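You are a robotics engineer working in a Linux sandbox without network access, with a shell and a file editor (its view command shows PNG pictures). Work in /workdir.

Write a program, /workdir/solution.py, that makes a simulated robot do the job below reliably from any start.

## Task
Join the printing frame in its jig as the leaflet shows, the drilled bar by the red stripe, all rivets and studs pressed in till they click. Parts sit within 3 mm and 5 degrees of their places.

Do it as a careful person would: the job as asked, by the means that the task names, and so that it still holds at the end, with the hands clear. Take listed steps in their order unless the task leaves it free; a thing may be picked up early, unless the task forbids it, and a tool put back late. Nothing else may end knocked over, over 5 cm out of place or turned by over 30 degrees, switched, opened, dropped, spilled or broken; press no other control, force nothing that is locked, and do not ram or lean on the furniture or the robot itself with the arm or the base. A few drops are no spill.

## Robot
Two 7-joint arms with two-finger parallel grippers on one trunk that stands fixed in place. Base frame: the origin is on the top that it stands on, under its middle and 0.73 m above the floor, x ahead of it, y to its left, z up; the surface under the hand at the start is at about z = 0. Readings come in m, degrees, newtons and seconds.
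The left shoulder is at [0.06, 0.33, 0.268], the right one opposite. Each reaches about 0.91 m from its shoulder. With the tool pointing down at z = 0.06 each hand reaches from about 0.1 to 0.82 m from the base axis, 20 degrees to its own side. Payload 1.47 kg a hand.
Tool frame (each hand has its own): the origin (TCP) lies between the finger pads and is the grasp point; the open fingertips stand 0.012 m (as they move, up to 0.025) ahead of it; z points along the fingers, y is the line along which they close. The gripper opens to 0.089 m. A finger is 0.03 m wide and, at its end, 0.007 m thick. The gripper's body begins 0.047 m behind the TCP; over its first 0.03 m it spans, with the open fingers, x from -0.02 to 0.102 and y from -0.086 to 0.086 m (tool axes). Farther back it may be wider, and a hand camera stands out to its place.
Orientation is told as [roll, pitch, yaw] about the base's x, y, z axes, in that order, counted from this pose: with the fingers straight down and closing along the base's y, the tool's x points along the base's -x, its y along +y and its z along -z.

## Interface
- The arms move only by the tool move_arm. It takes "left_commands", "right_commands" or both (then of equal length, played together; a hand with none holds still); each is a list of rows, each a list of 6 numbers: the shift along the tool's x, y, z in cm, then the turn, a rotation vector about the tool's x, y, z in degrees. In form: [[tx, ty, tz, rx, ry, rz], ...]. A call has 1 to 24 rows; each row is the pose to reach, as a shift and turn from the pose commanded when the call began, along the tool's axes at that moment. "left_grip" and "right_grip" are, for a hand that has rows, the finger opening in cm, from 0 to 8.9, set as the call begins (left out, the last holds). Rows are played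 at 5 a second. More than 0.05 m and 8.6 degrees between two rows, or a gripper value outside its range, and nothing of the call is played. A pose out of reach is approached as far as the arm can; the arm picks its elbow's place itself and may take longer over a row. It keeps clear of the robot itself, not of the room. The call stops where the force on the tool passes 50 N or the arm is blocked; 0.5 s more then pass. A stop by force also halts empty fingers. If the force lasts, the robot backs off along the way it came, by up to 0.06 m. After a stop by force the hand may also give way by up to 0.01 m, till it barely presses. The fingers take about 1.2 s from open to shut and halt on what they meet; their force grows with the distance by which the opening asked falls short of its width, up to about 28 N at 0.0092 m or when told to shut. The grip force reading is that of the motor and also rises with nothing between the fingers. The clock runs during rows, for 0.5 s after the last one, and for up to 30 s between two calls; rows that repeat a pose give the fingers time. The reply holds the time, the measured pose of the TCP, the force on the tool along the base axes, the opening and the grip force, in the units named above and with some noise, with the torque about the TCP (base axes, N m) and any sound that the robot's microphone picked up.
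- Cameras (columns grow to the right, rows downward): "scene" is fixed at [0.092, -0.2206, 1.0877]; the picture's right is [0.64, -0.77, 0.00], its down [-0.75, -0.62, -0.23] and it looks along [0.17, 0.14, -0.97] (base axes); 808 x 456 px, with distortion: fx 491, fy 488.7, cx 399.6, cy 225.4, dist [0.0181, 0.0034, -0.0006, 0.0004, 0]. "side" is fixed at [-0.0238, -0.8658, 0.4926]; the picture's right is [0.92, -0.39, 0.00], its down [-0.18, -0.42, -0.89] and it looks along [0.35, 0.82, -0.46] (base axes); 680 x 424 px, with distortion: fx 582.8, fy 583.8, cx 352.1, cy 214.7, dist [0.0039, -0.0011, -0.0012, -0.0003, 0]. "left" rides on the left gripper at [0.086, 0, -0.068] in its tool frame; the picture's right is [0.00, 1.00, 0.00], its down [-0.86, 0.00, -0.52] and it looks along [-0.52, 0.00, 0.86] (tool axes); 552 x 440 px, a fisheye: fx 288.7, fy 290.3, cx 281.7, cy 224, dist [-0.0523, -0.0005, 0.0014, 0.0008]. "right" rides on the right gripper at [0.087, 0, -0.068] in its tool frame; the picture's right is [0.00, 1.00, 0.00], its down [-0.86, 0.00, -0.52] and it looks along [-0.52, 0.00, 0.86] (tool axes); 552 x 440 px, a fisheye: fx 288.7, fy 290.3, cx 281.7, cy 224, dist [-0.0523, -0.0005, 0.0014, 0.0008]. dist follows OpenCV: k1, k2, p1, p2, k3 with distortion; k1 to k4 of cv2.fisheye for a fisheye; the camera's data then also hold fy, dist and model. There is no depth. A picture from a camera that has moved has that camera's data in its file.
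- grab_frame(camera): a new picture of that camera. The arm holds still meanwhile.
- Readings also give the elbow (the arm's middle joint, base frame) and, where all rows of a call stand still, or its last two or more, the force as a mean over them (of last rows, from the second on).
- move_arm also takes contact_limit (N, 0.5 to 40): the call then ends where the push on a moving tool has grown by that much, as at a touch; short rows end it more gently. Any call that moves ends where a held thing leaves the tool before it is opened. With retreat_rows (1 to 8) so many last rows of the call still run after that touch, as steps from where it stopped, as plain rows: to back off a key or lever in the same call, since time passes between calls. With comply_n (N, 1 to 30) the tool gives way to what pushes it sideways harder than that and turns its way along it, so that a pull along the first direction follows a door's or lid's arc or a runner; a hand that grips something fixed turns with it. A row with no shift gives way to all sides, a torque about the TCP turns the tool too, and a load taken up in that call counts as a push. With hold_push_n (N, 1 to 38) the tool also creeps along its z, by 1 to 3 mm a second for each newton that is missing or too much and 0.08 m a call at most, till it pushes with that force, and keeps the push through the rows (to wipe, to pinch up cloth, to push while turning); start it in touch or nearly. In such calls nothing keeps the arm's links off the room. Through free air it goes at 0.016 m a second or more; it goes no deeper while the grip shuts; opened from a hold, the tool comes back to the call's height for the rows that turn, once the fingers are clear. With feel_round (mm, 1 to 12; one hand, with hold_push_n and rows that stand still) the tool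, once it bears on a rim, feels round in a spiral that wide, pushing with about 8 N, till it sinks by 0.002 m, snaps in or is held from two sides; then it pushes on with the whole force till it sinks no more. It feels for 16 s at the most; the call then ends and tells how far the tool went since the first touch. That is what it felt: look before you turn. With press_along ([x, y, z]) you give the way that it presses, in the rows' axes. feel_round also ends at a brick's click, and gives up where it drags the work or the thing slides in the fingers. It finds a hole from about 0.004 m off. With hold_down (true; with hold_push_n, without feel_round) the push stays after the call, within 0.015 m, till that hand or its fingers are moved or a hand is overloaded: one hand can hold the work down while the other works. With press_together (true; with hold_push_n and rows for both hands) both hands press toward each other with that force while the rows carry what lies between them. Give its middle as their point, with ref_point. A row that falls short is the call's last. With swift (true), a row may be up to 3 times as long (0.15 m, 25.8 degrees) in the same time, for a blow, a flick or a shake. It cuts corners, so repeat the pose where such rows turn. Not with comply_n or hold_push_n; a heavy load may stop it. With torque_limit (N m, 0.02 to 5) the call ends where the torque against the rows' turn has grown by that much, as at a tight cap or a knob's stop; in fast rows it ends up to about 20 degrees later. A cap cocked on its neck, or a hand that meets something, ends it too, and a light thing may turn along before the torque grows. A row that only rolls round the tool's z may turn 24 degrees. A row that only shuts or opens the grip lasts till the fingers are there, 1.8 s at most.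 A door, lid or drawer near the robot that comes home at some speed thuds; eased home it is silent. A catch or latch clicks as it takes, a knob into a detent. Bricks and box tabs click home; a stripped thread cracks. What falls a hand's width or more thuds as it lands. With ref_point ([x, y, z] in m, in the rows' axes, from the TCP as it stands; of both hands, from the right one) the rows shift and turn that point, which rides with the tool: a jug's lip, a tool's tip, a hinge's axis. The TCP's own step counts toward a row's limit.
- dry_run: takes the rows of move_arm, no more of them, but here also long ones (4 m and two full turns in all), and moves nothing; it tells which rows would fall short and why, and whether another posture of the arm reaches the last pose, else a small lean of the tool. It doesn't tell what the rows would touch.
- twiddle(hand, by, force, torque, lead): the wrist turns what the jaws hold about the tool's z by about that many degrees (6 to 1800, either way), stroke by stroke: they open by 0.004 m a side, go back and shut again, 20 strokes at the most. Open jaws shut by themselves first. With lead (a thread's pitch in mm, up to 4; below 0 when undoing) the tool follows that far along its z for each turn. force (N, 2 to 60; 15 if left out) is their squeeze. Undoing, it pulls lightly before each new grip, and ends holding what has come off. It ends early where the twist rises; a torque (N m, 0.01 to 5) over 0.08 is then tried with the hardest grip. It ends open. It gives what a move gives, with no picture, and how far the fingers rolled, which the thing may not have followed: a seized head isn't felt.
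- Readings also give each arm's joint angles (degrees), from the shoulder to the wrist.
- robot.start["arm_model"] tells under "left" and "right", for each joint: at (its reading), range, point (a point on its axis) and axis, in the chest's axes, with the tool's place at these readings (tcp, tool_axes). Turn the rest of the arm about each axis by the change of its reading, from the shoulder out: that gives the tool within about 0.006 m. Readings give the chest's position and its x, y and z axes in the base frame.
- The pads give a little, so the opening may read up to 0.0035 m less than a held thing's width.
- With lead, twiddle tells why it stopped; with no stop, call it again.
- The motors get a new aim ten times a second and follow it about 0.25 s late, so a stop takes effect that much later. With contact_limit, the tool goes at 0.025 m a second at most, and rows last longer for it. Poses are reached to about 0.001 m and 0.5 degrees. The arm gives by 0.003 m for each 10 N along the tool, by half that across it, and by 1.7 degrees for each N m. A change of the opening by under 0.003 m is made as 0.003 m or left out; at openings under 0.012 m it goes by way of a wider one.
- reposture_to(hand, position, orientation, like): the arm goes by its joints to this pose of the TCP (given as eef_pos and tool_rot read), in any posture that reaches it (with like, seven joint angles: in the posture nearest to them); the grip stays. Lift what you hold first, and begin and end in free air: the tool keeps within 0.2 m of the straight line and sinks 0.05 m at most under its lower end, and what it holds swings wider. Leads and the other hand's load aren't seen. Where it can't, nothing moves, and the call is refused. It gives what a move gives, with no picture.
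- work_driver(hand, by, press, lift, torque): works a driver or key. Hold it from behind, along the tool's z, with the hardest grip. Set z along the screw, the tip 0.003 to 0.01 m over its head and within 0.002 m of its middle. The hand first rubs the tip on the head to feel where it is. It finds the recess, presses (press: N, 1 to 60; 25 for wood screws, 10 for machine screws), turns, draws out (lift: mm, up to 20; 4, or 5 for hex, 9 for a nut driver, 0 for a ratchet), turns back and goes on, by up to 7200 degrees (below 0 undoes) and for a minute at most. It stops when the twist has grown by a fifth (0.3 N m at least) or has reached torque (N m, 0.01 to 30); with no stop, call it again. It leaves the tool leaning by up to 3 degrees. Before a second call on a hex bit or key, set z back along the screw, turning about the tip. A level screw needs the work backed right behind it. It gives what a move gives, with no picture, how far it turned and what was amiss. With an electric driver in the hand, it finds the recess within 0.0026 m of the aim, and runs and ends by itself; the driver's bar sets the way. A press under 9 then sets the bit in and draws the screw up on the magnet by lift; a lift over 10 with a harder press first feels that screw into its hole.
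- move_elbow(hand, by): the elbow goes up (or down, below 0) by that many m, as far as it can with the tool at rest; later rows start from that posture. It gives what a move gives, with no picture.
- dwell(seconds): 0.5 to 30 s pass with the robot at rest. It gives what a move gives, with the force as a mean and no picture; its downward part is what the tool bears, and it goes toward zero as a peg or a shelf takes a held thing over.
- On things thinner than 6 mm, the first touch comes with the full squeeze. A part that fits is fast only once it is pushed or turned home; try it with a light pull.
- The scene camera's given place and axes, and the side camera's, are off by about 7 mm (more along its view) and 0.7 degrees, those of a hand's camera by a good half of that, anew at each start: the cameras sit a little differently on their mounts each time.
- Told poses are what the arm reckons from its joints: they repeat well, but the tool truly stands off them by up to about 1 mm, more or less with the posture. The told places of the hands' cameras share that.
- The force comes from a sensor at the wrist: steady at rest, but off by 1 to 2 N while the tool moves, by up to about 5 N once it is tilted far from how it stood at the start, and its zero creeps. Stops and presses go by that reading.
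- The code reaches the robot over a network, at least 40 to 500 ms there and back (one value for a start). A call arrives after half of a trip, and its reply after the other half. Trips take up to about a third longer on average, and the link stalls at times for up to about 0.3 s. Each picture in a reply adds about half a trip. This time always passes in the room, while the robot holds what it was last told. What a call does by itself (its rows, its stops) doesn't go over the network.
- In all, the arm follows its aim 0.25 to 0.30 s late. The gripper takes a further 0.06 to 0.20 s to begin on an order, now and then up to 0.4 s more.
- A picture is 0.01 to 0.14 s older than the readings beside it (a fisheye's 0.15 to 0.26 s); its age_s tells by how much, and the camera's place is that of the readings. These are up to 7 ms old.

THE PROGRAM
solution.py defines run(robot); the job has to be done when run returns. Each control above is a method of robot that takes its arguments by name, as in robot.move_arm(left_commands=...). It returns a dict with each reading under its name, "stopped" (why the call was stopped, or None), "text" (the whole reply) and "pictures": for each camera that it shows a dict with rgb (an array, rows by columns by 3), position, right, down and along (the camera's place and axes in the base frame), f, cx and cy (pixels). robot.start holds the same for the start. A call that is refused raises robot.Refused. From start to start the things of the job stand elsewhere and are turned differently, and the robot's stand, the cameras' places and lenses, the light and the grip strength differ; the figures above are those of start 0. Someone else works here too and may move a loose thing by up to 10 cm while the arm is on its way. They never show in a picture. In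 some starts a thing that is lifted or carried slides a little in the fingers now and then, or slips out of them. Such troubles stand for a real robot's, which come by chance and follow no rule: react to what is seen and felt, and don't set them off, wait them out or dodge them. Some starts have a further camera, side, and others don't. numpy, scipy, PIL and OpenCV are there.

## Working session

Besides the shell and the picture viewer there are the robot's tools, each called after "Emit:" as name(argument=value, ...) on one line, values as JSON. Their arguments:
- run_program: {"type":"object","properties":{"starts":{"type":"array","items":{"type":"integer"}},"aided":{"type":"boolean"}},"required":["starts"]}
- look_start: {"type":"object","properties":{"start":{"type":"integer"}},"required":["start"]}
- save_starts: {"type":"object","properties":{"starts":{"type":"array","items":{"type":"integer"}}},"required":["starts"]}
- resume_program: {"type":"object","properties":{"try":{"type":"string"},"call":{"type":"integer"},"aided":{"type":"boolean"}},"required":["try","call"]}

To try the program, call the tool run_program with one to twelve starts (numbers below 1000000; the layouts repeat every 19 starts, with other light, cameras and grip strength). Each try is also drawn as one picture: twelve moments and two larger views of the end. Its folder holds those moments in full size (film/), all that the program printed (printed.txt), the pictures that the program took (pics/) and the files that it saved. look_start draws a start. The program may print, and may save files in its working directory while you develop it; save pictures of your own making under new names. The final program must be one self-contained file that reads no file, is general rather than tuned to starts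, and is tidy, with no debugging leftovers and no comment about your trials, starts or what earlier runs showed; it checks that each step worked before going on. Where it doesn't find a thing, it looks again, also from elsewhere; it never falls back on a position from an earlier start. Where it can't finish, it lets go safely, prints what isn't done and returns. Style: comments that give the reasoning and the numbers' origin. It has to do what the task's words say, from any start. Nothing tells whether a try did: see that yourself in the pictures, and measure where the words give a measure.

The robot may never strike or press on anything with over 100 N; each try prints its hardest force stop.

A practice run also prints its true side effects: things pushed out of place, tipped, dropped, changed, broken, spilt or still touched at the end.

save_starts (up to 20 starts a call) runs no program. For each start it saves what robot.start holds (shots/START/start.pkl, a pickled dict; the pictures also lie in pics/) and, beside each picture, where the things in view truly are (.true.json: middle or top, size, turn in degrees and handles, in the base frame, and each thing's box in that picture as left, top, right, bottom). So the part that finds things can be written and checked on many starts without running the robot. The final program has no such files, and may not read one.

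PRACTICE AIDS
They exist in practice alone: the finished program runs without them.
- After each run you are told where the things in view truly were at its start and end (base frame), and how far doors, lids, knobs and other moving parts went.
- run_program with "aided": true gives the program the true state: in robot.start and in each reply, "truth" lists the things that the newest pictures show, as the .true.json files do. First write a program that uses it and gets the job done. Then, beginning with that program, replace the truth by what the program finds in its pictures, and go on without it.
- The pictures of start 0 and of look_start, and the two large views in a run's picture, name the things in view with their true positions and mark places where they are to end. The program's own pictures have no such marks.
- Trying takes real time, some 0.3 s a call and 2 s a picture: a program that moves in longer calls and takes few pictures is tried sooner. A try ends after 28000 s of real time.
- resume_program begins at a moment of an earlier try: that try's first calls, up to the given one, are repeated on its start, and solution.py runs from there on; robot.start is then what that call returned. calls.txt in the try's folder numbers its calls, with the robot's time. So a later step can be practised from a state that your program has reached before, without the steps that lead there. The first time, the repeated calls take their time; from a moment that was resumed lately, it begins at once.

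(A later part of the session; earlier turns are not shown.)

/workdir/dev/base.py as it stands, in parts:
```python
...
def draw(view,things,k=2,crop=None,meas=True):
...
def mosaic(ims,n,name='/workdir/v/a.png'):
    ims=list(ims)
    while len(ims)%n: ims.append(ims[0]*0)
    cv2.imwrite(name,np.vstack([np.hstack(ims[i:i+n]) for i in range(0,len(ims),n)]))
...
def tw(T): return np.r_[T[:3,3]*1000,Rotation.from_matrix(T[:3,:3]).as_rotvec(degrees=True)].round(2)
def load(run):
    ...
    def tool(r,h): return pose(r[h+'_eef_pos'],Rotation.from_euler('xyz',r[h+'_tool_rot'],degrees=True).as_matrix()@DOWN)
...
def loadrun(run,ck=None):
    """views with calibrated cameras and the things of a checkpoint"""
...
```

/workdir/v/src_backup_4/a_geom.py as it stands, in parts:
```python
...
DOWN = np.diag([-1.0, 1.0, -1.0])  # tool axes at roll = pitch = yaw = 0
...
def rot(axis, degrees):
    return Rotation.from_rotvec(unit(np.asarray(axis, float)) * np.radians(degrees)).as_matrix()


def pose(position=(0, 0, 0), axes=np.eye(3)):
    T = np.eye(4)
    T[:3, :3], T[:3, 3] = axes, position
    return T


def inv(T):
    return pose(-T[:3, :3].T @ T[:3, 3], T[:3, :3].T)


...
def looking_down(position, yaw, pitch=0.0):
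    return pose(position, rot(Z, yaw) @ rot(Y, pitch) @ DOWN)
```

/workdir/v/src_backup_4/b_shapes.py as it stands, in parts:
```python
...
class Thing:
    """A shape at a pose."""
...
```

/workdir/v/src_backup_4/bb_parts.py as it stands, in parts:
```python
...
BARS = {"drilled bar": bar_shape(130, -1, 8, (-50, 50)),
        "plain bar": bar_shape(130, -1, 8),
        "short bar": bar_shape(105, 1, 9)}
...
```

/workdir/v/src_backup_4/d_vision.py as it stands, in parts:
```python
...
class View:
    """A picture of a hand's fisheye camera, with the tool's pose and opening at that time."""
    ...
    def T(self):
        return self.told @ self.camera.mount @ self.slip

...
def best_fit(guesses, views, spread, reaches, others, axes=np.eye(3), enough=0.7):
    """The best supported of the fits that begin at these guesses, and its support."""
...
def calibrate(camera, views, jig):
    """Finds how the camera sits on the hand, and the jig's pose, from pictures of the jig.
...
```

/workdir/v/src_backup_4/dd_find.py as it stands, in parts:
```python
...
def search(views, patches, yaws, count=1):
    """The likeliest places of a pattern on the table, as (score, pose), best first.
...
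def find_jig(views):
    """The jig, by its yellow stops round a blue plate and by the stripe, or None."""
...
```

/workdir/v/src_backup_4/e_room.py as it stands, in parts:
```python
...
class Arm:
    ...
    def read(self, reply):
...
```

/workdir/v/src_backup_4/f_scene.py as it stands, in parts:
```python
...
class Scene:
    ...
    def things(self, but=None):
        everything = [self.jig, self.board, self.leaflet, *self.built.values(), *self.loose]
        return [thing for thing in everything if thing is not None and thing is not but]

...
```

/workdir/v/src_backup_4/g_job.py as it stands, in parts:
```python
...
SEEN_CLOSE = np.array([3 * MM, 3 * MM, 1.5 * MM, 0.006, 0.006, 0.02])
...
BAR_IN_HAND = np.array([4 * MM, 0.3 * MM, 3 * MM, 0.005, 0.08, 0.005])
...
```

```bash
cd /workdir && cat > dev/t23.py <<'E'
import re,glob,numpy as np,ast
rows=[]
for d in sorted(glob.glob('runs/014*')+glob.glob('runs/011*')):
    L=open(d+'/trace.txt').read().split('\n')
    cur=None
    for i,l in enumerate(L):
        m=re.search(r'take (\w+ bar) (\[.*?\]) (\[.*?\])',l)
        if m: cur=dict(kind=m[1],pos=ast.literal_eval(m[2]),hand=[],downs=0); 
        if cur is None: continue
        m=re.search(r'in hand \[(.*?)\] (\[.*?\]) support (.*)',l)
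        if m: cur['hand'].append((np.array(m[1].split(),float),float(m[3])))
        if ' down out' in l: cur['downs']+=1
        m=re.search(r'(move|repo) \w t=\S+ p=(\[.*?\]) r=(\[.*?\])',l)
        if m: cur['r']=ast.literal_eval(m[3])
        m=re.search(r'slid (\[.*\])',l)
        if m: cur['slid']=ast.literal_eval(m[1]); cur['yaw']=cur['r']
        m=re.search(r'built (.*? bar) (\[.*\]) support',l)
        if m and 'slid' in cur:
            b=ast.literal_eval(m[2]); s=1 if abs(b[5])<90 else -1
            err=s*b[0]-cur['slid'][0]
            print(d[5:],m[1][:12].ljust(12),'pitch %5.1f yaw %6.1f'%tuple(cur['yaw'][1:]),'flip',s,'inhand',sum(h[0] for h in cur['hand']).round(1),cur['hand'][-1][1],'slid %.1f built %.1f err %.1f'%(cur['slid'][0],s*b[0],err),cur['downs']) if 'short' in m[1] else 0
            cur=None
E
python dev/t23.py
```

```text
011_start1 first short  pitch  -0.9 yaw    0.0 flip -1 inhand [1.6 0.  2.5] 0.72 slid -0.5 built -0.5 err 0.0 0
011_start1 second short pitch   0.0 yaw    0.0 flip 1 inhand [ 1.  -0.1  0.3] 0.79 slid 0.0 built -0.6 err -0.6 0
011_start12 first short  pitch   0.5 yaw    0.0 flip 1 inhand [ 0.   0.  -1.7] 0.7 slid -0.1 built 0.1 err 0.2 0
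011_start13 first short  pitch -13.8 yaw -180.0 flip 1 inhand [-0.5 -0.1  1.9] 0.59 slid -0.5 built 1.0 err 1.5 0
011_start13 second short pitch   0.4 yaw -180.0 flip 1 inhand [-0.5 -0.1 -0.8] 0.8 slid -0.4 built 0.3 err 0.7 0
011_start14 first short  pitch  -3.1 yaw    1.9 flip -1 inhand [-2.2  0.  -1.9] 0.88 slid 1.7 built 0.0 err -1.7 0
011_start14 second short pitch  -0.1 yaw    2.0 flip -1 inhand [-0.8 -0.1 -1.6] 0.75 slid -0.3 built -0.7 err -0.4 0
011_start15 first short  pitch  -1.4 yaw  -17.9 flip 1 inhand [-0.1  0.   1.6] 0.67 slid 0.4 built 0.7 err 0.3 0
011_start15 second short pitch -20.1 yaw  162.1 flip -1 inhand [-2.4 -0.1 -1.7] 0.63 slid 0.4 built -0.9 err -1.3 0
011_start17 first short  pitch -23.4 yaw  180.0 flip -1 inhand [1.  0.  0.3] 0.67 slid -0.3 built -0.3 err 0.0 0
011_start17 second short pitch   1.1 yaw -180.0 flip -1 inhand [ 1.9 -0.1 -0.5] 0.72 slid -1.1 built 0.9 err 2.0 0
011_start18 first short  pitch   0.2 yaw   -0.2 flip -1 inhand [-1.1  0.  -1.8] 0.72 slid -0.3 built -0.2 err 0.1 0
011_start18 second short pitch   1.5 yaw  180.0 flip 1 inhand [-1.1 -0.2 -2.7] 0.83 slid -0.4 built 0.6 err 1.0 0
011_start2 first short  pitch   2.8 yaw   -0.3 flip -1 inhand [ 0.1 -0.1 -2.4] 0.61 slid 0.3 built 0.3 err 0.0 0
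011_start2 second short pitch  -0.5 yaw  179.9 flip 1 inhand [ 0.2 -0.2 -2.5] 0.69 slid 0.5 built 0.2 err -0.3 0
011_start4 first short  pitch   0.1 yaw   -0.1 flip 1 inhand [-1.   0.  -0.7] 0.71 slid 0.1 built -0.0 err -0.1 0
011_start4 second short pitch   0.3 yaw    0.1 flip 1 inhand [-1.3  0.  -0.5] 0.73 slid 0.1 built -0.1 err -0.2 0
011_start8 first short  pitch   0.1 yaw    0.1 flip -1 inhand [ 1.6 -0.1  0.7] 0.74 slid -0.3 built -0.4 err -0.1 0
011_start8 second short pitch   0.1 yaw    0.1 flip -1 inhand [1.9 0.  0.3] 0.81 slid -0.3 built -0.4 err -0.1 0
011_start9 first short  pitch   0.5 yaw   97.4 flip 1 inhand [ 1.9 -0.1  1.5] 0.75 slid -0.1 built -0.6 err -0.5 0
011_start9 second short pitch   0.3 yaw  -82.6 flip -1 inhand [1.7 0.  1.3] 0.76 slid 0.1 built -0.9 err -1.0 0
014_start10 first short  pitch   0.4 yaw    0.0 flip 1 inhand [1.6 0.  1. ] 0.58 slid -0.6 built -0.2 err 0.4 1
014_start10 second short pitch  -2.5 yaw    0.2 flip -1 inhand [ 2.3  0.1 -1.1] 0.61 slid -0.1 built -0.2 err -0.1 1
014_start11 first short  pitch   0.0 yaw    0.0 flip -1 inhand [-1.1  0.  -1.4] 0.69 slid -0.1 built -0.5 err -0.4 1
014_start11 second short pitch -11.6 yaw  180.0 flip 1 inhand [-1.4  0.  -1.4] 0.67 slid -0.7 built 1.0 err 1.7 3
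014_start12 first short  pitch   0.1 yaw    0.0 flip 1 inhand [-0.1  0.  -1.7] 0.72 slid -0.2 built -0.4 err -0.2 1
014_start12 second short pitch  -0.8 yaw  180.0 flip 1 inhand [ 0.2 -0.1 -3. ] 0.67 slid 0.1 built 0.3 err 0.2 1
014_start14 first short  pitch   0.3 yaw -178.0 flip 1 inhand [-0.3 -0.1 -0.9] 0.72 slid -0.1 built -0.5 err -0.4 1
014_start14 second short pitch   0.3 yaw    1.9 flip -1 inhand [-0.8  0.  -1.3] 0.74 slid 0.6 built 0.8 err 0.2 1
014_start16 first short  pitch   0.3 yaw    0.2 flip 1 inhand [-1.7  0.  -1.9] 0.69 slid 0.2 built 0.5 err 0.3 1
014_start16 second short pitch   0.2 yaw -179.9 flip -1 inhand [-1.5 -0.1 -1.9] 0.74 slid 0.5 built -0.5 err -1.0 3
014_start19 first short  pitch  -1.8 yaw    0.1 flip 1 inhand [ 1.  -0.1  3.3] 0.74 slid -0.2 built 0.0 err 0.2 1
014_start19 second short pitch   0.4 yaw -179.9 flip -1 inhand [ 1.  -0.1 -0.4] 0.78 slid -0.4 built 0.7 err 1.1 1
014_start23 first short  pitch   0.0 yaw   -0.1 flip 1 inhand [1.3 0.  0.2] 0.72 slid 0.2 built 0.5 err 0.3 1
014_start23 second short pitch  -0.6 yaw  180.0 flip -1 inhand [ 1.1 -0.3 -0.8] 0.73 slid -0.4 built 0.7 err 1.1 1
014_start3 first short  pitch   0.1 yaw -166.0 flip 1 inhand [-1.3 -0.1 -1.8] 0.69 slid -0.7 built 0.7 err 1.4 4
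014_start3 second short pitch  -2.5 yaw   13.9 flip -1 inhand [-0.7 -0.1 -2.2] 0.74 slid 0.4 built 0.7 err 0.3 1
014_start32 first short  pitch -11.8 yaw  180.0 flip 1 inhand [ 0.8  0.  -0.3] 0.63 slid -0.2 built -0.3 err -0.1 1
014_start32 second short pitch   0.2 yaw  179.8 flip 1 inhand [1. 0. 0.] 0.59 slid 0.4 built -0.8 err -1.2 1
014_start37 first short  pitch   0.2 yaw    0.1 flip -1 inhand [ 0.  -0.1 -1. ] 0.74 slid -0.4 built -0.8 err -0.4 1
014_start37 second short pitch   0.6 yaw  180.0 flip 1 inhand [ 1.1 -0.1 -2.7] 0.78 slid -0.6 built -0.4 err 0.2 2
014_start5 first short  pitch -12.3 yaw -180.0 flip 1 inhand [-2.3  0.  -1.4] 0.65 slid -1.3 built 1.1 err 2.4 6
014_start5 second short pitch   1.4 yaw -179.9 flip 1 inhand [-0.9 -0.1 -3.2] 0.68 slid -0.4 built 0.4 err 0.8 3
014_start6 first short  pitch   0.1 yaw    0.1 flip 1 inhand [ 0.3  0.  -0.9] 0.6 slid -0.2 built -0.2 err 0.0 1
014_start6 second short pitch  -0.1 yaw    0.2 flip 1 inhand [ 0.2  0.  -1. ] 0.6 slid -0.0 built -0.2 err -0.2 1
```

```bash
cd /workdir && cat > dev/t24.py <<'E'
exec(open('dev/base.py').read())
ims=[]
for run,n,ck,pitch in (('014_start5',153,114,12),('014_start3',109,94,0)):
    st,V,sc=loadrun(run,ck)
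    v=[v for v in V if not isinstance(v,dict) and v.n==n][0]
    best=None
    for flip in (0,):
        R=(looking_down((0,0,0),0,-pitch)[:3,:3]).T@rot(Z,flip)
        g=Thing('short bar',BARS['short bar'],v.tool@pose((-0.015,0,0.0255 if pitch else 0.0193),R))
        b,s=best_fit([g],[v],BAR_IN_HAND,(14,8,5,3,3),sc.things(),v.tool[:3,:3])
        print(tw(inv(v.tool)@b.T),s)
    v.held=[]
    ims.append(draw(v,[b],k=2)[100:800,200:900])
mosaic(ims,2)
E
python dev/t24.py
```

```text
[ -15.06   -0.08   25.49    0.15 -167.93   -0.02] 0.6481173963082953
[-14.13  -0.05  19.09  -0.05 179.81  -0.05] 0.6907276877510501
```

View /workdir/v/a.png

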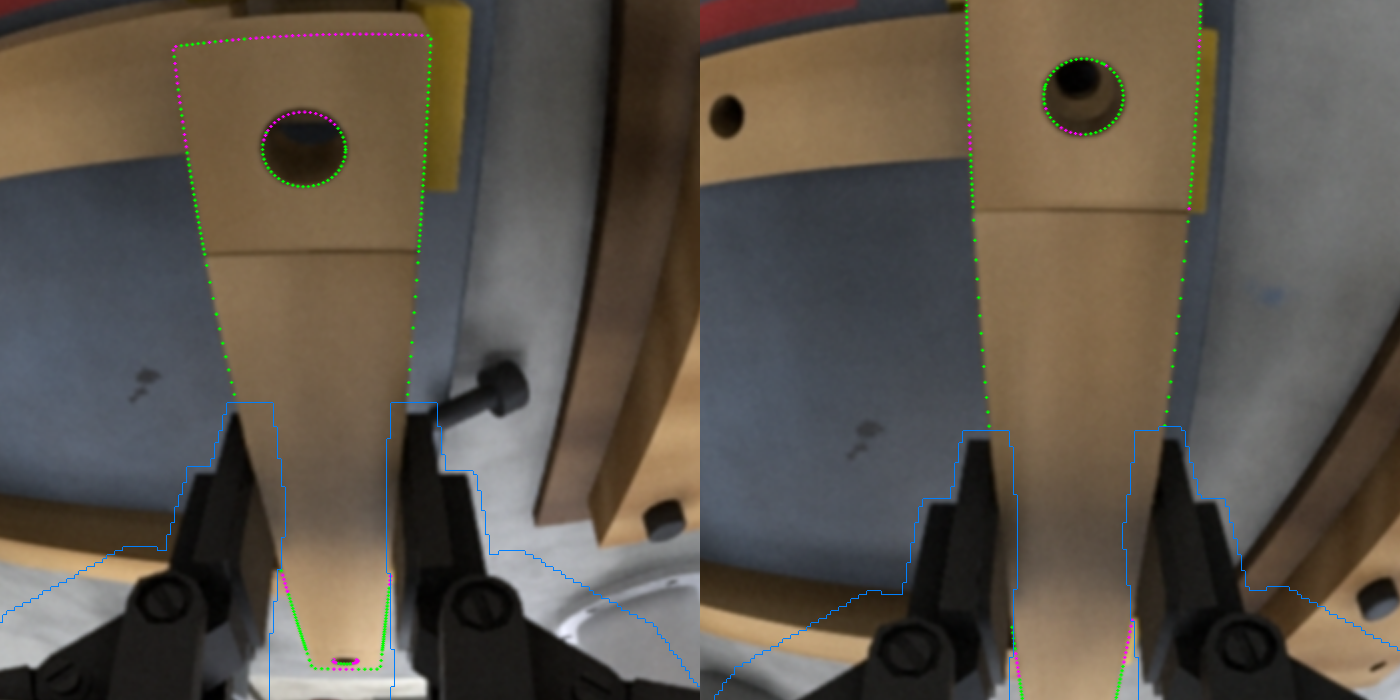

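```bash
cd /workdir && for s in 11 16 23 10; do echo == $s; awk '/===== first short bar 1/,/===== first rivet/' runs/014_start$s/trace.txt | grep -v "   bar \|survey\|picture\|dwel\|down out" | awk '/^  #/{print; next} /right_grip|left_grip/{print}' | cut -c1-150; done
```

```text
== 11
  # 94 ===== first short bar 1 t=168
  # 94 take short bar [-13.0, -0.0, 21.0] [-0.  0.  1.] opening 44.0 tool [ 0.  0. -1.]
  [95 move l t=169/228 p=[267.9, -100.6, 115.1] r=[0.0, 0.7, 90.0] F=[-0.2, 0.1, 0.0] w=43.9/0 q=[42, 11, 23, 125, -6, 45, -22] {'left_grip': 4.4} ] e
  # 98 below [0.4 0.7 0.9] [-0.2, 0.3, -0.1] support 0.94
  [101 move l t=181/239 p=[359.7, 203.6, 40.5] r=[0.0, 0.1, -175.1] F=[0.3, -0.1, 0.3] w=25.8/28 q=[14, -4, 9, 159, 1, 25, 27] {'left_grip': 0} ] err=
  # 101 width 25.8 of 26.0
  # 106 in hand [-0.9 -0.  -1.5] [-0.0, -0.4, 0.0] support 0.82
  # 106 jig [-0.2, 0.5, 0.3, 0.2, -0.2, 0.1] support 0.86
  # 109 in hand [-0.2  0.   0.1] [0.0, 0.1, 0.0] support 0.69
  # 109 jig [-0.2, 0.4, 0.7, 0.0, 0.0, 0.1] support 0.83
  # 112 slid [-0.1, 0.5, 0.7, 0.1, 0.3, 0.0]
  [113 move l t=202/269 p=[344.4, -178.3, 44.9] r=[0.1, 0.5, 0.0] F=[-0.1, 0.0, 0.1] w=38.1/0 q=[49, 36, 13, 100, -10, 46, -113] {'left_grip': 3.8} ] 
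  # 117 jig [-0.3, 0.5, 0.4, 0.1, -0.1, 0.1] support 0.86
  # 117 built first short bar [0.5, -0.5, -0.0, -0.0, 0.0, -180.0] support 0.91
  # 117 ===== second short bar 1 t=205
  # 117 take short bar [-12.9, 0.0, 26.8] [ 0.21 -0.    0.98] opening 44.0 tool [-0.21 -0.01 -0.98]
  [118 move l t=207/274 p=[344.3, -177.4, 114.0] r=[0.0, 0.4, 0.0] F=[0.0, 0.1, 0.1] w=43.9/0 q=[48, 29, 15, 98, -8, 54, -114] {'left_grip': 4.4} ] er
  # 121 below [0.6 0.  1.1] [-0.1, 0.2, -0.1] support 0.94
  [124 move l t=220/285 p=[320.6, 334.6, 42.7] r=[0.2, -12.0, -178.3] F=[-0.6, 0.2, 0.0] w=25.8/28 q=[-2, -9, 1, 160, 1, 40, 0] {'left_grip': 0} ] err
  # 124 width 25.8 of 26.0
  # 129 in hand [-1.8 -0.  -1.4] [-0.0, -0.2, 0.1] support 0.67
  # 129 jig [-0.6, 2.0, 0.5, 0.1, 0.1, 0.3] support 0.76
  # 132 in hand [ 0.4 -0.  -0. ] [0.0, -0.0, 0.0] support 0.67
  # 132 jig [-0.7, 2.1, -0.2, 0.5, -0.0, 0.1] support 0.75
  # 143 slid [-0.7, 0.2, 0.1, 0.0, 0.2, -0.0]
  [144 move l t=253/341 p=[378.4, 56.9, 45.6] r=[0.1, -11.2, 179.9] F=[-0.4, 0.1, 0.1] w=38.1/0 q=[26, 15, 12, 131, 6, 43, 33] {'left_grip': 3.8} ] er
  # 148 jig [-0.8, 1.8, 0.1, 0.1, 0.0, 0.1] support 0.78
  # 148 built second short bar [1.0, 0.6, -0.0, -0.0, 0.0, -0.1] support 0.91
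  # 148 ===== first rivet 1 t=257
== 16
  # 94 ===== first short bar 1 t=178
  # 94 take short bar [-13.0, 0.0, 21.0] [-0. -0.  1.] opening 44.0 tool [-0.  0. -1.]
  [95 move l t=180/249 p=[216.8, 30.6, 113.4] r=[0.3, 0.4, -89.8] F=[0.0, 0.0, -0.4] w=44.0/0 q=[38, -16, 26, 153, 10, 42, 146] {'left_grip': 4.4} ] e
  # 98 below [ 0.4 -0.2  1. ] [-0.0, 0.2, -0.1] support 0.94
  [101 move l t=193/261 p=[296.1, 281.0, 39.7] r=[0.0, -0.1, 169.5] F=[-0.2, -0.1, 0.2] w=26.0/28 q=[12, -21, 0, 175, 0, 26, 1] {'left_grip': 0} ] err
  # 101 width 26.0 of 26.0
  # 106 in hand [-1.7 -0.  -1.9] [-0.0, -0.4, 0.1] support 0.83
  # 106 jig [-0.5, -0.6, 0.2, 0.2, -0.2, -0.2] support 0.91
  # 109 in hand [ 0. -0.  0.] [0.0, -0.0, 0.0] support 0.69
  # 109 jig [-0.9, -1.0, 0.4, 0.1, -0.1, -0.2] support 0.89
  # 112 slid [0.2, -0.5, 0.7, 0.1, 0.0, 0.1]
  [113 move l t=213/290 p=[293.0, -128.0, 44.4] r=[0.0, 0.3, 0.2] F=[0.1, 0.1, 0.1] w=38.0/0 q=[48, 25, 16, 118, -10, 38, -110] {'left_grip': 3.8} ] e
  # 117 jig [-0.9, -0.9, -0.0, 0.1, -0.0, -0.2] support 0.85
  # 117 built first short bar [0.5, -0.6, 0.0, -0.0, 0.0, -0.0] support 0.90
  # 117 ===== second short bar 1 t=217
  # 117 take short bar [-13.0, 0.0, 21.0] [ 0. -0.  1.] opening 44.0 tool [-0.  0. -1.]
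  [118 move l t=219/295 p=[292.6, -126.9, 113.5] r=[0.0, 0.3, 0.2] F=[0.0, -0.3, -0.2] w=44.0/0 q=[46, 17, 18, 116, -7, 48, -112] {'left_grip': 4.4} ]
  # 121 below [ 0.2 -0.9  0.9] [0.0, 0.2, -0.1] support 0.94
  [124 move l t=232/306 p=[369.0, 404.7, 39.7] r=[0.0, -0.1, 148.3] F=[0.0, -0.3, 0.4] w=26.0/28 q=[-21, -5, 8, 160, 2, 25, -46] {'left_grip': 0} ] er
  # 124 width 26.0 of 26.0
  # 129 in hand [-1.6 -0.2 -2.4] [-0.0, 0.0, -0.0] support 0.71
  # 129 jig [-0.6, 0.8, -0.3, -0.2, 0.1, -0.2] support 0.84
  # 132 in hand [0.1 0.1 0.5] [0.0, -0.3, 0.1] support 0.74
  # 132 jig [0.0, 0.7, 0.3, -0.1, -0.0, -0.2] support 0.86
  # 143 slid [0.5, -0.0, 0.3, -0.1, -0.0, 0.0]
  [144 move l t=266/362 p=[323.8, 105.8, 43.6] r=[0.0, 0.2, -179.9] F=[0.0, -0.4, -0.2] w=38.0/0 q=[4, -1, 36, 154, 1, 26, 40] {'left_grip': 3.8} ] er
  # 148 jig [-0.6, 1.0, -0.6, 0.1, 0.1, -0.2] support 0.89
  # 148 built second short bar [0.5, -0.8, -0.0, 0.0, -0.0, 180.0] support 0.89
  # 148 ===== first rivet 1 t=270
== 23
  # 94 ===== first short bar 1 t=182
  # 94 take short bar [-13.0, 0.0, 21.0] [-0.  0.  1.] opening 44.0 tool [-0.  0. -1.]
  [95 move l t=184/241 p=[264.0, -21.9, 114.9] r=[0.2, 0.1, -90.0] F=[-0.2, 0.0, -0.1] w=44.0/0 q=[52, -2, 8, 140, 0, 42, 150] {'left_grip': 4.4} ] er
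  # 98 below [ 0.3  1.  -0.2] [0.1, 0.1, -0.3] support 0.93
  [101 move l t=198/254 p=[334.9, 242.9, 42.1] r=[-0.1, -0.2, 156.1] F=[-0.4, 0.2, 0.1] w=26.0/28 q=[13, -11, 5, 166, 2, 26, -8] {'left_grip': 0} ] er
  # 101 width 26.0 of 26.0
  # 106 in hand [ 1.3 -0.   0.2] [-0.0, 0.0, -0.0] support 0.77
  # 106 jig [-1.3, 0.8, 0.6, 0.1, -0.2, -0.1] support 0.87
  # 109 in hand [-0.  0.  0.] [0.0, -0.0, -0.0] support 0.72
  # 109 jig [-1.3, 1.0, 0.4, 0.0, 0.1, -0.1] support 0.86
  # 112 slid [0.2, -0.8, 0.8, -0.1, 0.0, -0.1]
  [113 move l t=220/284 p=[345.5, -178.0, 46.2] r=[0.0, 0.0, -0.1] F=[0.1, 0.1, 0.0] w=38.0/0 q=[48, 36, 15, 100, -12, 46, -112] {'left_grip': 3.8} ] 
  # 117 jig [-1.0, 0.7, 0.0, 0.0, 0.1, -0.0] support 0.85
  # 117 built first short bar [0.5, -0.6, -0.0, 0.0, 0.0, -0.1] support 0.89
  # 117 ===== second short bar 1 t=224
  # 117 take short bar [-13.0, -0.0, 21.0] [ 0. -0.  1.] opening 44.0 tool [-0.  0. -1.]
  [118 move l t=226/290 p=[345.2, -177.3, 115.4] r=[0.0, 0.0, -0.1] F=[-0.2, 0.1, -0.2] w=44.0/0 q=[46, 29, 17, 98, -10, 54, -113] {'left_grip': 4.4} 
  # 121 below [ 0.8  0.9 -0.1] [0.0, -0.2, -0.2] support 0.93
  [124 move l t=239/300 p=[381.4, 348.5, 42.4] r=[-0.2, 0.0, 156.3] F=[-0.2, 0.1, 0.1] w=26.0/28 q=[-4, -5, 0, 159, 0, 26, -27] {'left_grip': 0} ] err
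  # 124 width 26.0 of 26.0
  # 129 in hand [ 1.1 -0.1  0.7] [-0.0, -0.3, -0.0] support 0.78
  # 129 jig [-2.4, 0.8, -0.1, -0.1, 0.1, -0.0] support 0.75
  # 132 in hand [ 0.  -0.2 -1.5] [-0.0, 1.0, -0.1] support 0.73
  # 132 jig [-2.7, 0.6, 0.4, -0.1, -0.1, -0.1] support 0.89
  # 135 slid [-0.4, 0.6, 1.4, 0.2, 0.2, 0.1]
  [136 move l t=259/331 p=[369.1, 58.5, 44.8] r=[-0.1, -0.8, 180.0] F=[0.0, 0.0, -0.2] w=38.0/0 q=[22, 10, 19, 140, -5, 31, 45] {'left_grip': 3.8} ] e
  # 140 jig [-2.8, 0.8, -0.2, 0.0, -0.1, -0.1] support 0.76
  # 140 built second short bar [-0.7, 0.7, -0.0, -0.0, -0.0, -180.0] support 0.89
  # 140 ===== first rivet 1 t=263
== 10
  # 94 ===== first short bar 1 t=186
  # 94 take short bar [-13.0, 0.0, 21.0] [0. 0. 1.] opening 44.0 tool [-0.  0. -1.]
  [95 move l t=188/257 p=[265.6, -95.4, 116.4] r=[-0.1, 0.4, 90.2] F=[-0.3, -0.1, -0.1] w=43.9/0 q=[42, 10, 23, 126, -5, 45, -22] {'left_grip': 4.4} ]
  # 98 below [ 0.5  0.6 -0.9] [0.1, -0.1, -0.0] support 0.92
  [101 move l t=201/269 p=[380.3, 211.6, 43.1] r=[0.0, 0.1, 178.1] F=[0.0, -0.1, -0.1] w=26.0/28 q=[17, -2, 3, 155, 0, 26, 18] {'left_grip': 0} ] err=
  # 101 width 26.0 of 26.0
  # 106 in hand [ 1.6 -0.   1.1] [0.0, -0.4, 0.2] support 0.81
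  # 106 jig [-1.1, -0.4, -0.3, 0.2, -0.1, 0.1] support 0.77
  # 109 in hand [-0.  -0.  -0.1] [0.0, 0.1, 0.0] support 0.58
  # 109 jig [-1.4, -0.2, 0.7, -0.2, 0.2, 0.1] support 0.77
  # 112 slid [-0.6, -0.6, 0.2, -0.2, -0.2, -0.2]
  [113 move l t=224/304 p=[345.9, -177.3, 46.8] r=[0.0, 0.4, 0.0] F=[-0.3, 0.0, -0.1] w=38.0/0 q=[47, 36, 16, 100, -12, 46, -112] {'left_grip': 3.8} ]
  # 117 jig [-1.3, -0.6, -0.8, 0.2, 0.1, 0.1] support 0.82
  # 117 built first short bar [-0.2, -0.3, -0.0, 0.0, 0.0, -0.2] support 0.87
  # 117 ===== second short bar 1 t=229
  # 117 take short bar [-13.2, 0.0, 21.8] [ 0. -0.  1.] opening 44.0 tool [-0.05 -0.01 -1.  ]
  [118 move l t=230/309 p=[346.9, -176.6, 116.9] r=[0.0, 0.5, 0.0] F=[0.0, -0.2, 0.1] w=43.9/0 q=[45, 29, 18, 98, -10, 55, -113] {'left_grip': 4.4} ] 
  # 121 below [-0.5  0.5 -0.1] [-0.6, -0.2, 0.0] support 0.67
  [124 move l t=243/320 p=[326.5, 368.2, 41.3] r=[0.0, -2.7, -172.5] F=[-0.7, -0.3, 3.3] w=27.6/27 q=[-6, -13, -2, 167, -1, 29, 0] {'left_grip': 0} ] 
  # 124 width 27.6 of 26.0
  # 129 in hand [ 2.3  0.1 -1.1] [0.1, 2.5, 0.0] support 0.78
  # 129 jig [0.0, -0.5, 0.0, -0.0, 0.0, 0.2] support 0.69
  # 132 in hand [-0. -0. -0.] [0.0, 0.0, 0.0] support 0.61
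  # 132 jig [-1.0, -0.1, 0.9, -0.1, -0.2, 0.3] support 0.82
  # 135 slid [-0.1, -0.5, -0.0, -0.1, 0.2, -0.1]
  [136 move l t=265/348 p=[344.8, 57.4, 46.1] r=[0.0, -2.5, 0.2] F=[-0.5, 0.1, 0.0] w=38.0/0 q=[30, 6, 14, 146, -7, 27, -130] {'left_grip': 3.8} ] err
  # 140 jig [-0.9, -0.8, 0.1, -0.0, -0.2, 0.1] support 0.81
  # 140 built second short bar [0.2, 0.4, -0.0, -0.0, -0.0, 179.9] support 0.89
  # 140 ===== first rivet 1 t=269
```

```bash
cd /workdir && cat > dev/t25.py <<'E'
exec(open('dev/base.py').read())
for run in ('014_start5','014_start10','014_start16'):
    st,C,V=load(run)
    print(run)
    for h in ('left','right'):
      rows=[]
      for v in V:
        if isinstance(v,dict) or v.hand!=h: continue
        r=v.read; T=pose(r[h+'_eef_pos'],Rotation.from_euler('xyz',r[h+'_tool_rot'],degrees=True).as_matrix()@DOWN)
        rows.append((r[h+'_tool_rot'][2],r[h+'_tool_rot'][1],*((v.tool[:3,3]-T[:3,3])*1000).round(1),*Rotation.from_matrix(v.tool[:3,:3]@T[:3,:3].T).as_rotvec(degrees=True).round(2)))
      rows.sort(); print(h); print(np.array(rows)[::max(len(rows)//9,1)])
E
python dev/t25.py
```

```text
014_start5
left
[[-179.9   -12.      1.8    -0.1    -0.5    -0.07    0.15    0.  ]
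 [-179.8    -0.1     1.8     0.1    -0.2    -0.09    0.19    0.08]
 [-174.9   -12.2     1.8     0.     -0.1    -0.14    0.12    0.04]
 [-143.7    -4.1     1.8     0.4    -0.     -0.18    0.07    0.04]
 [ -90.3     0.1     1.2     1.     -0.1    -0.16    0.06    0.04]
 [ -90.      0.1     1.1     0.6    -0.2    -0.09   -0.      0.09]
 [ -79.     -0.1     0.7     1.     -0.4    -0.16   -0.08    0.03]
 [ -26.9     5.2    -0.1     0.5    -0.1    -0.03   -0.04    0.  ]
 [  89.9    -0.1     0.9    -0.9     0.      0.05    0.16    0.07]
 [ 130.7     0.      1.4    -0.6    -0.4    -0.06    0.18    0.05]]
right
[[-180.    -15.1     0.3    -0.1    -0.1    -0.12    0.12    0.04]
 [-150.1    -0.1     0.1     0.1    -0.1    -0.16    0.13    0.  ]
 [-119.7    -0.2     0.3    -0.     -0.     -0.14   -0.     -0.02]
 [ -79.    -12.      0.1    -0.3     0.     -0.11   -0.03    0.03]
 [ -30.9    65.4     0.3    -0.     -0.1    -0.     -0.04   -0.18]
 [   0.    -12.1     0.1    -0.3    -0.2     0.01   -0.01    0.05]
 [  14.6    65.9    -0.      0.      0.1     0.05    0.07   -0.13]
 [  60.2   -12.      0.3    -0.1    -0.4    -0.01    0.09    0.06]
 [  90.2    20.      0.2    -0.2    -0.2    -0.04    0.18   -0.06]
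 [ 131.    -11.9     0.2    -0.1     0.1    -0.04    0.11   -0.01]]
014_start10
left
[[-179.9    -0.2    -2.     -0.2     0.2    -0.08   -0.08   -0.02]
 [-120.1    -0.2    -1.1    -1.1    -0.2    -0.04   -0.03    0.02]
 [ -89.8     0.5    -0.6    -0.9    -0.1    -0.06   -0.05   -0.02]
 [   0.     -0.1     0.2     0.1     0.2    -0.05    0.04    0.  ]
 [   0.1    -2.5     0.1     0.1     0.1    -0.04    0.01    0.02]
 [   0.1    20.1     0.6     0.5    -0.7     0.     -0.03   -0.05]
 [  89.9    -0.1    -0.9     0.8    -0.2    -0.09   -0.03   -0.03]
 [  90.1     0.     -0.8     0.8    -0.2    -0.09    0.02   -0.02]
 [ 173.      0.     -1.8    -0.5    -0.3    -0.09   -0.     -0.05]
 [ 180.     -0.1    -1.5    -0.4    -0.3    -0.04   -0.09   -0.06]]
right
[[-180.    -12.     -0.2    -0.3    -0.1    -0.07   -0.13    0.07]
 [-149.8    -0.3    -0.3    -0.1     0.1    -0.06   -0.1     0.06]
 [ -90.    -12.      0.1    -0.3     0.1     0.02   -0.11    0.05]
 [ -60.    -12.1     0.2    -0.1     0.      0.05   -0.01    0.01]
 [ -30.2   -11.8     0.1     0.1     0.     -0.03   -0.01    0.09]
 [ -23.     66.2    -0.2    -0.     -0.1     0.03   -0.02   -0.05]
 [  14.1   -12.2    -0.3     0.2    -0.2    -0.01    0.09    0.09]
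 [  60.2     0.1    -0.2     0.1    -0.1    -0.07    0.09    0.03]
 [  90.1   -12.1    -0.6     0.3     0.1    -0.11    0.07    0.06]]
014_start16
left
[[-179.9    -0.4     1.5    -0.9    -0.4     0.12   -0.22   -0.04]
 [-179.9     0.2     1.4    -0.4    -0.4     0.1    -0.16   -0.02]
 [ -90.1     0.2     1.2     0.5    -0.3     0.12   -0.     -0.01]
 [ -90.      0.2     1.4     0.4    -0.3     0.11   -0.03    0.03]
 [ -89.8     0.4     1.      0.2    -0.2     0.07   -0.03    0.03]
 [ -29.9    -0.2     0.5     0.     -0.3     0.03    0.07    0.01]
 [   0.2     0.3    -0.1    -0.3    -0.2     0.01   -0.02   -0.03]
 [  90.      0.1     0.8    -1.4    -0.     -0.02   -0.14    0.  ]
 [ 149.8   -14.9     1.4    -1.     -0.8     0.07   -0.18   -0.03]
 [ 169.5    -0.1     1.7    -0.8    -0.7     0.06   -0.21    0.01]]
right
[[-180.    -12.1     0.6    -0.     -0.1     0.07   -0.17    0.07]
 [-166.6   -33.      0.4    -0.2    -0.5     0.16   -0.1    -0.08]
 [-149.6    -0.1     0.7    -0.     -0.1     0.13   -0.17    0.03]
 [-119.9   -12.1     0.5     0.1    -0.1     0.18   -0.05    0.01]
 [ -73.     65.6     0.7     0.      0.2     0.1    -0.1     0.05]
 [ -29.9    -0.1     0.3     0.2    -0.3     0.05   -0.02   -0.01]
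 [  16.2    66.      0.1     0.1     0.1     0.02    0.05    0.08]
 [  90.    -12.      0.4    -0.6    -0.2    -0.1    -0.14   -0.04]
 [  90.2    -0.1    -0.1    -0.2    -0.     -0.05   -0.18    0.02]
 [ 120.      0.      0.2    -0.6    -0.     -0.01   -0.13    0.01]]
```

```bash
cd /workdir && cat > dev/t26.py <<'E'
exec(open('dev/base.py').read())
for run in sys.argv[1:]:
  for mode in 'AB':
    st,C,V=load(run)
    tool=lambda r,h: pose(r[h+'_eef_pos'],Rotation.from_euler('xyz',r[h+'_tool_rot'],degrees=True).as_matrix()@DOWN)
    _,_,sc=loadrun(run)
    for h in ('left','right'):
        M=inv(tool(st,h))@View(C[h],st['pictures'][h],None,0).told
        vs=[v for v in V if not isinstance(v,dict) and v.hand==h]
        if mode=='B':
            for v in vs: v.tool=tool(v.read,h); v.told=v.tool@M
        cal=vs[1:6] if h=='left' else vs[:5]
        jig=find_jig(cal); calibrate(C[h],cal,jig)
        sl=np.array([tw(v.slip) for v in cal])
        offs=[]
        for v in vs[6:]:
            if np.linalg.norm(v.tool[:3,3]-jig.position)<0.22 and v.tool[2,3]<0.16:
                j,s=best_fit([jig],[v],SEEN_CLOSE,(8,5,3,3),[])
                if s>0.35: offs.append(tw(inv(jig.T)@j.T))
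        offs=np.array(offs)
        print(run,mode,h,'slip rms',np.sqrt((sl**2).mean(0)).round(2),'mount',tw(C[h].mount),'n',len(offs),'mean',offs.mean(0).round(1),'std',offs.std(0).round(2))
E
(python dev/t26.py 014_start5 014_start10 > v/o1.txt &  python dev/t26.py 014_start16 014_start23 > v/o2.txt; wait); cat v/o1.txt v/o2.txt
```

```text
014_start5 A left slip rms [0.1  0.43 0.21 0.05 0.02 0.02] mount [ 6.17  0.39  0.74 -0.29  0.41  0.18] n 13 mean [-0.7  0.6  0.1 -0.  -0.  -0. ] std [0.69 0.48 0.37 0.14 0.24 0.07]
014_start5 A right slip rms [0.17 0.13 0.25 0.02 0.03 0.02] mount [ 6.77  1.26  4.27 -0.19 -0.14 -0.09] n 13 mean [-0.1  0.2  0.2 -0.   0.   0. ] std [0.32 0.39 0.31 0.08 0.08 0.07]
014_start5 B left slip rms [0.13 0.25 0.12 0.04 0.04 0.02] mount [ 6.01  0.42  0.71 -0.27  0.49  0.18] n 13 mean [-0.1  0.2  0.3  0.1  0.  -0. ] std [0.36 0.25 0.42 0.14 0.25 0.09]
014_start5 B right slip rms [0.18 0.1  0.15 0.03 0.01 0.03] mount [ 6.57  1.18  4.28 -0.24 -0.05 -0.11] n 13 mean [-0.2  0.2  0.3  0.   0.1  0. ] std [0.4  0.48 0.28 0.08 0.1  0.07]
014_start10 A left slip rms [0.1  0.12 0.44 0.04 0.02 0.02] mount [-2.14  1.48 12.13  0.05  0.16 -0.17] n 8 mean [-0.1  0.7 -0.2  0.   0.1 -0. ] std [0.35 0.19 0.44 0.15 0.12 0.05]
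014_start10 A right slip rms [0.11 0.12 0.21 0.06 0.05 0.01] mount [-1.58  3.95  2.4   0.22 -0.25  0.48] n 19 mean [ 0.1  0.3  0.2  0.1 -0.   0. ] std [0.53 0.29 0.45 0.11 0.14 0.07]
014_start10 B left slip rms [0.18 0.28 0.17 0.05 0.03 0.01] mount [-2.2   1.32 12.23 -0.05  0.2  -0.16] n 8 mean [-0.3  0.5 -0.1  0.   0.1 -0. ] std [0.22 0.33 0.44 0.13 0.11 0.04]
014_start10 B right slip rms [0.08 0.14 0.17 0.03 0.04 0.03] mount [-1.78  4.02  2.38  0.27 -0.16  0.46] n 19 mean [0.2 0.3 0.2 0.  0.  0. ] std [0.52 0.32 0.47 0.12 0.14 0.06]
014_start16 A left slip rms [0.06 0.41 0.28 0.07 0.04 0.03] mount [-1.41  1.3  -4.77 -0.1   0.01 -0.17] n 14 mean [-0.8  0.2 -0.1  0.1  0.  -0. ] std [0.63 0.64 0.23 0.11 0.1  0.05]
014_start16 A right slip rms [0.1  0.16 0.09 0.05 0.04 0.01] mount [-1.19 -2.87 -5.77  0.18  0.1   0.04] n 17 mean [0.  0.1 0.2 0.  0.  0. ] std [0.57 0.55 0.29 0.13 0.11 0.05]
014_start16 B left slip rms [0.11 0.2  0.28 0.04 0.02 0.04] mount [-1.37  1.57 -4.87  0.06 -0.   -0.17] n 14 mean [-0.6  0.1  0.1  0.   0.   0. ] std [0.4  0.31 0.19 0.1  0.12 0.05]
014_start16 B right slip rms [0.14 0.13 0.2  0.04 0.03 0.03] mount [-1.11 -2.65 -5.86  0.3   0.06  0.05] n 17 mean [ 0.1 -0.   0.2 -0.   0.   0. ] std [0.5  0.5  0.24 0.13 0.11 0.06]
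014_start23 A left slip rms [0.35 0.11 0.38 0.04 0.03 0.03] mount [ 2.89  2.23 -5.7  -0.2  -0.12  0.17] n 12 mean [-0.3 -0.2 -0.1 -0.   0.  -0. ] std [0.52 0.61 0.31 0.08 0.11 0.05]
014_start23 A right slip rms [0.2  0.41 0.77 0.12 0.13 0.06] mount [-2.15  1.4   7.9  -0.01  0.17 -0.07] n 16 mean [-0.1  0.1  0.1 -0.   0.   0. ] std [0.69 0.62 0.66 0.17 0.16 0.08]
014_start23 B left slip rms [0.12 0.27 0.26 0.04 0.03 0.05] mount [ 3.01  1.98 -5.58 -0.34 -0.17  0.18] n 12 mean [-0.2  0.1 -0.2 -0.   0.  -0. ] std [0.28 0.25 0.27 0.09 0.09 0.04]
014_start23 B right slip rms [0.18 0.38 0.81 0.12 0.12 0.06] mount [-2.18  1.38  7.91 -0.02  0.19 -0.06] n 16 mean [-0.   0.1  0.  -0.   0.   0. ] std [0.73 0.65 0.71 0.17 0.17 0.08]
```

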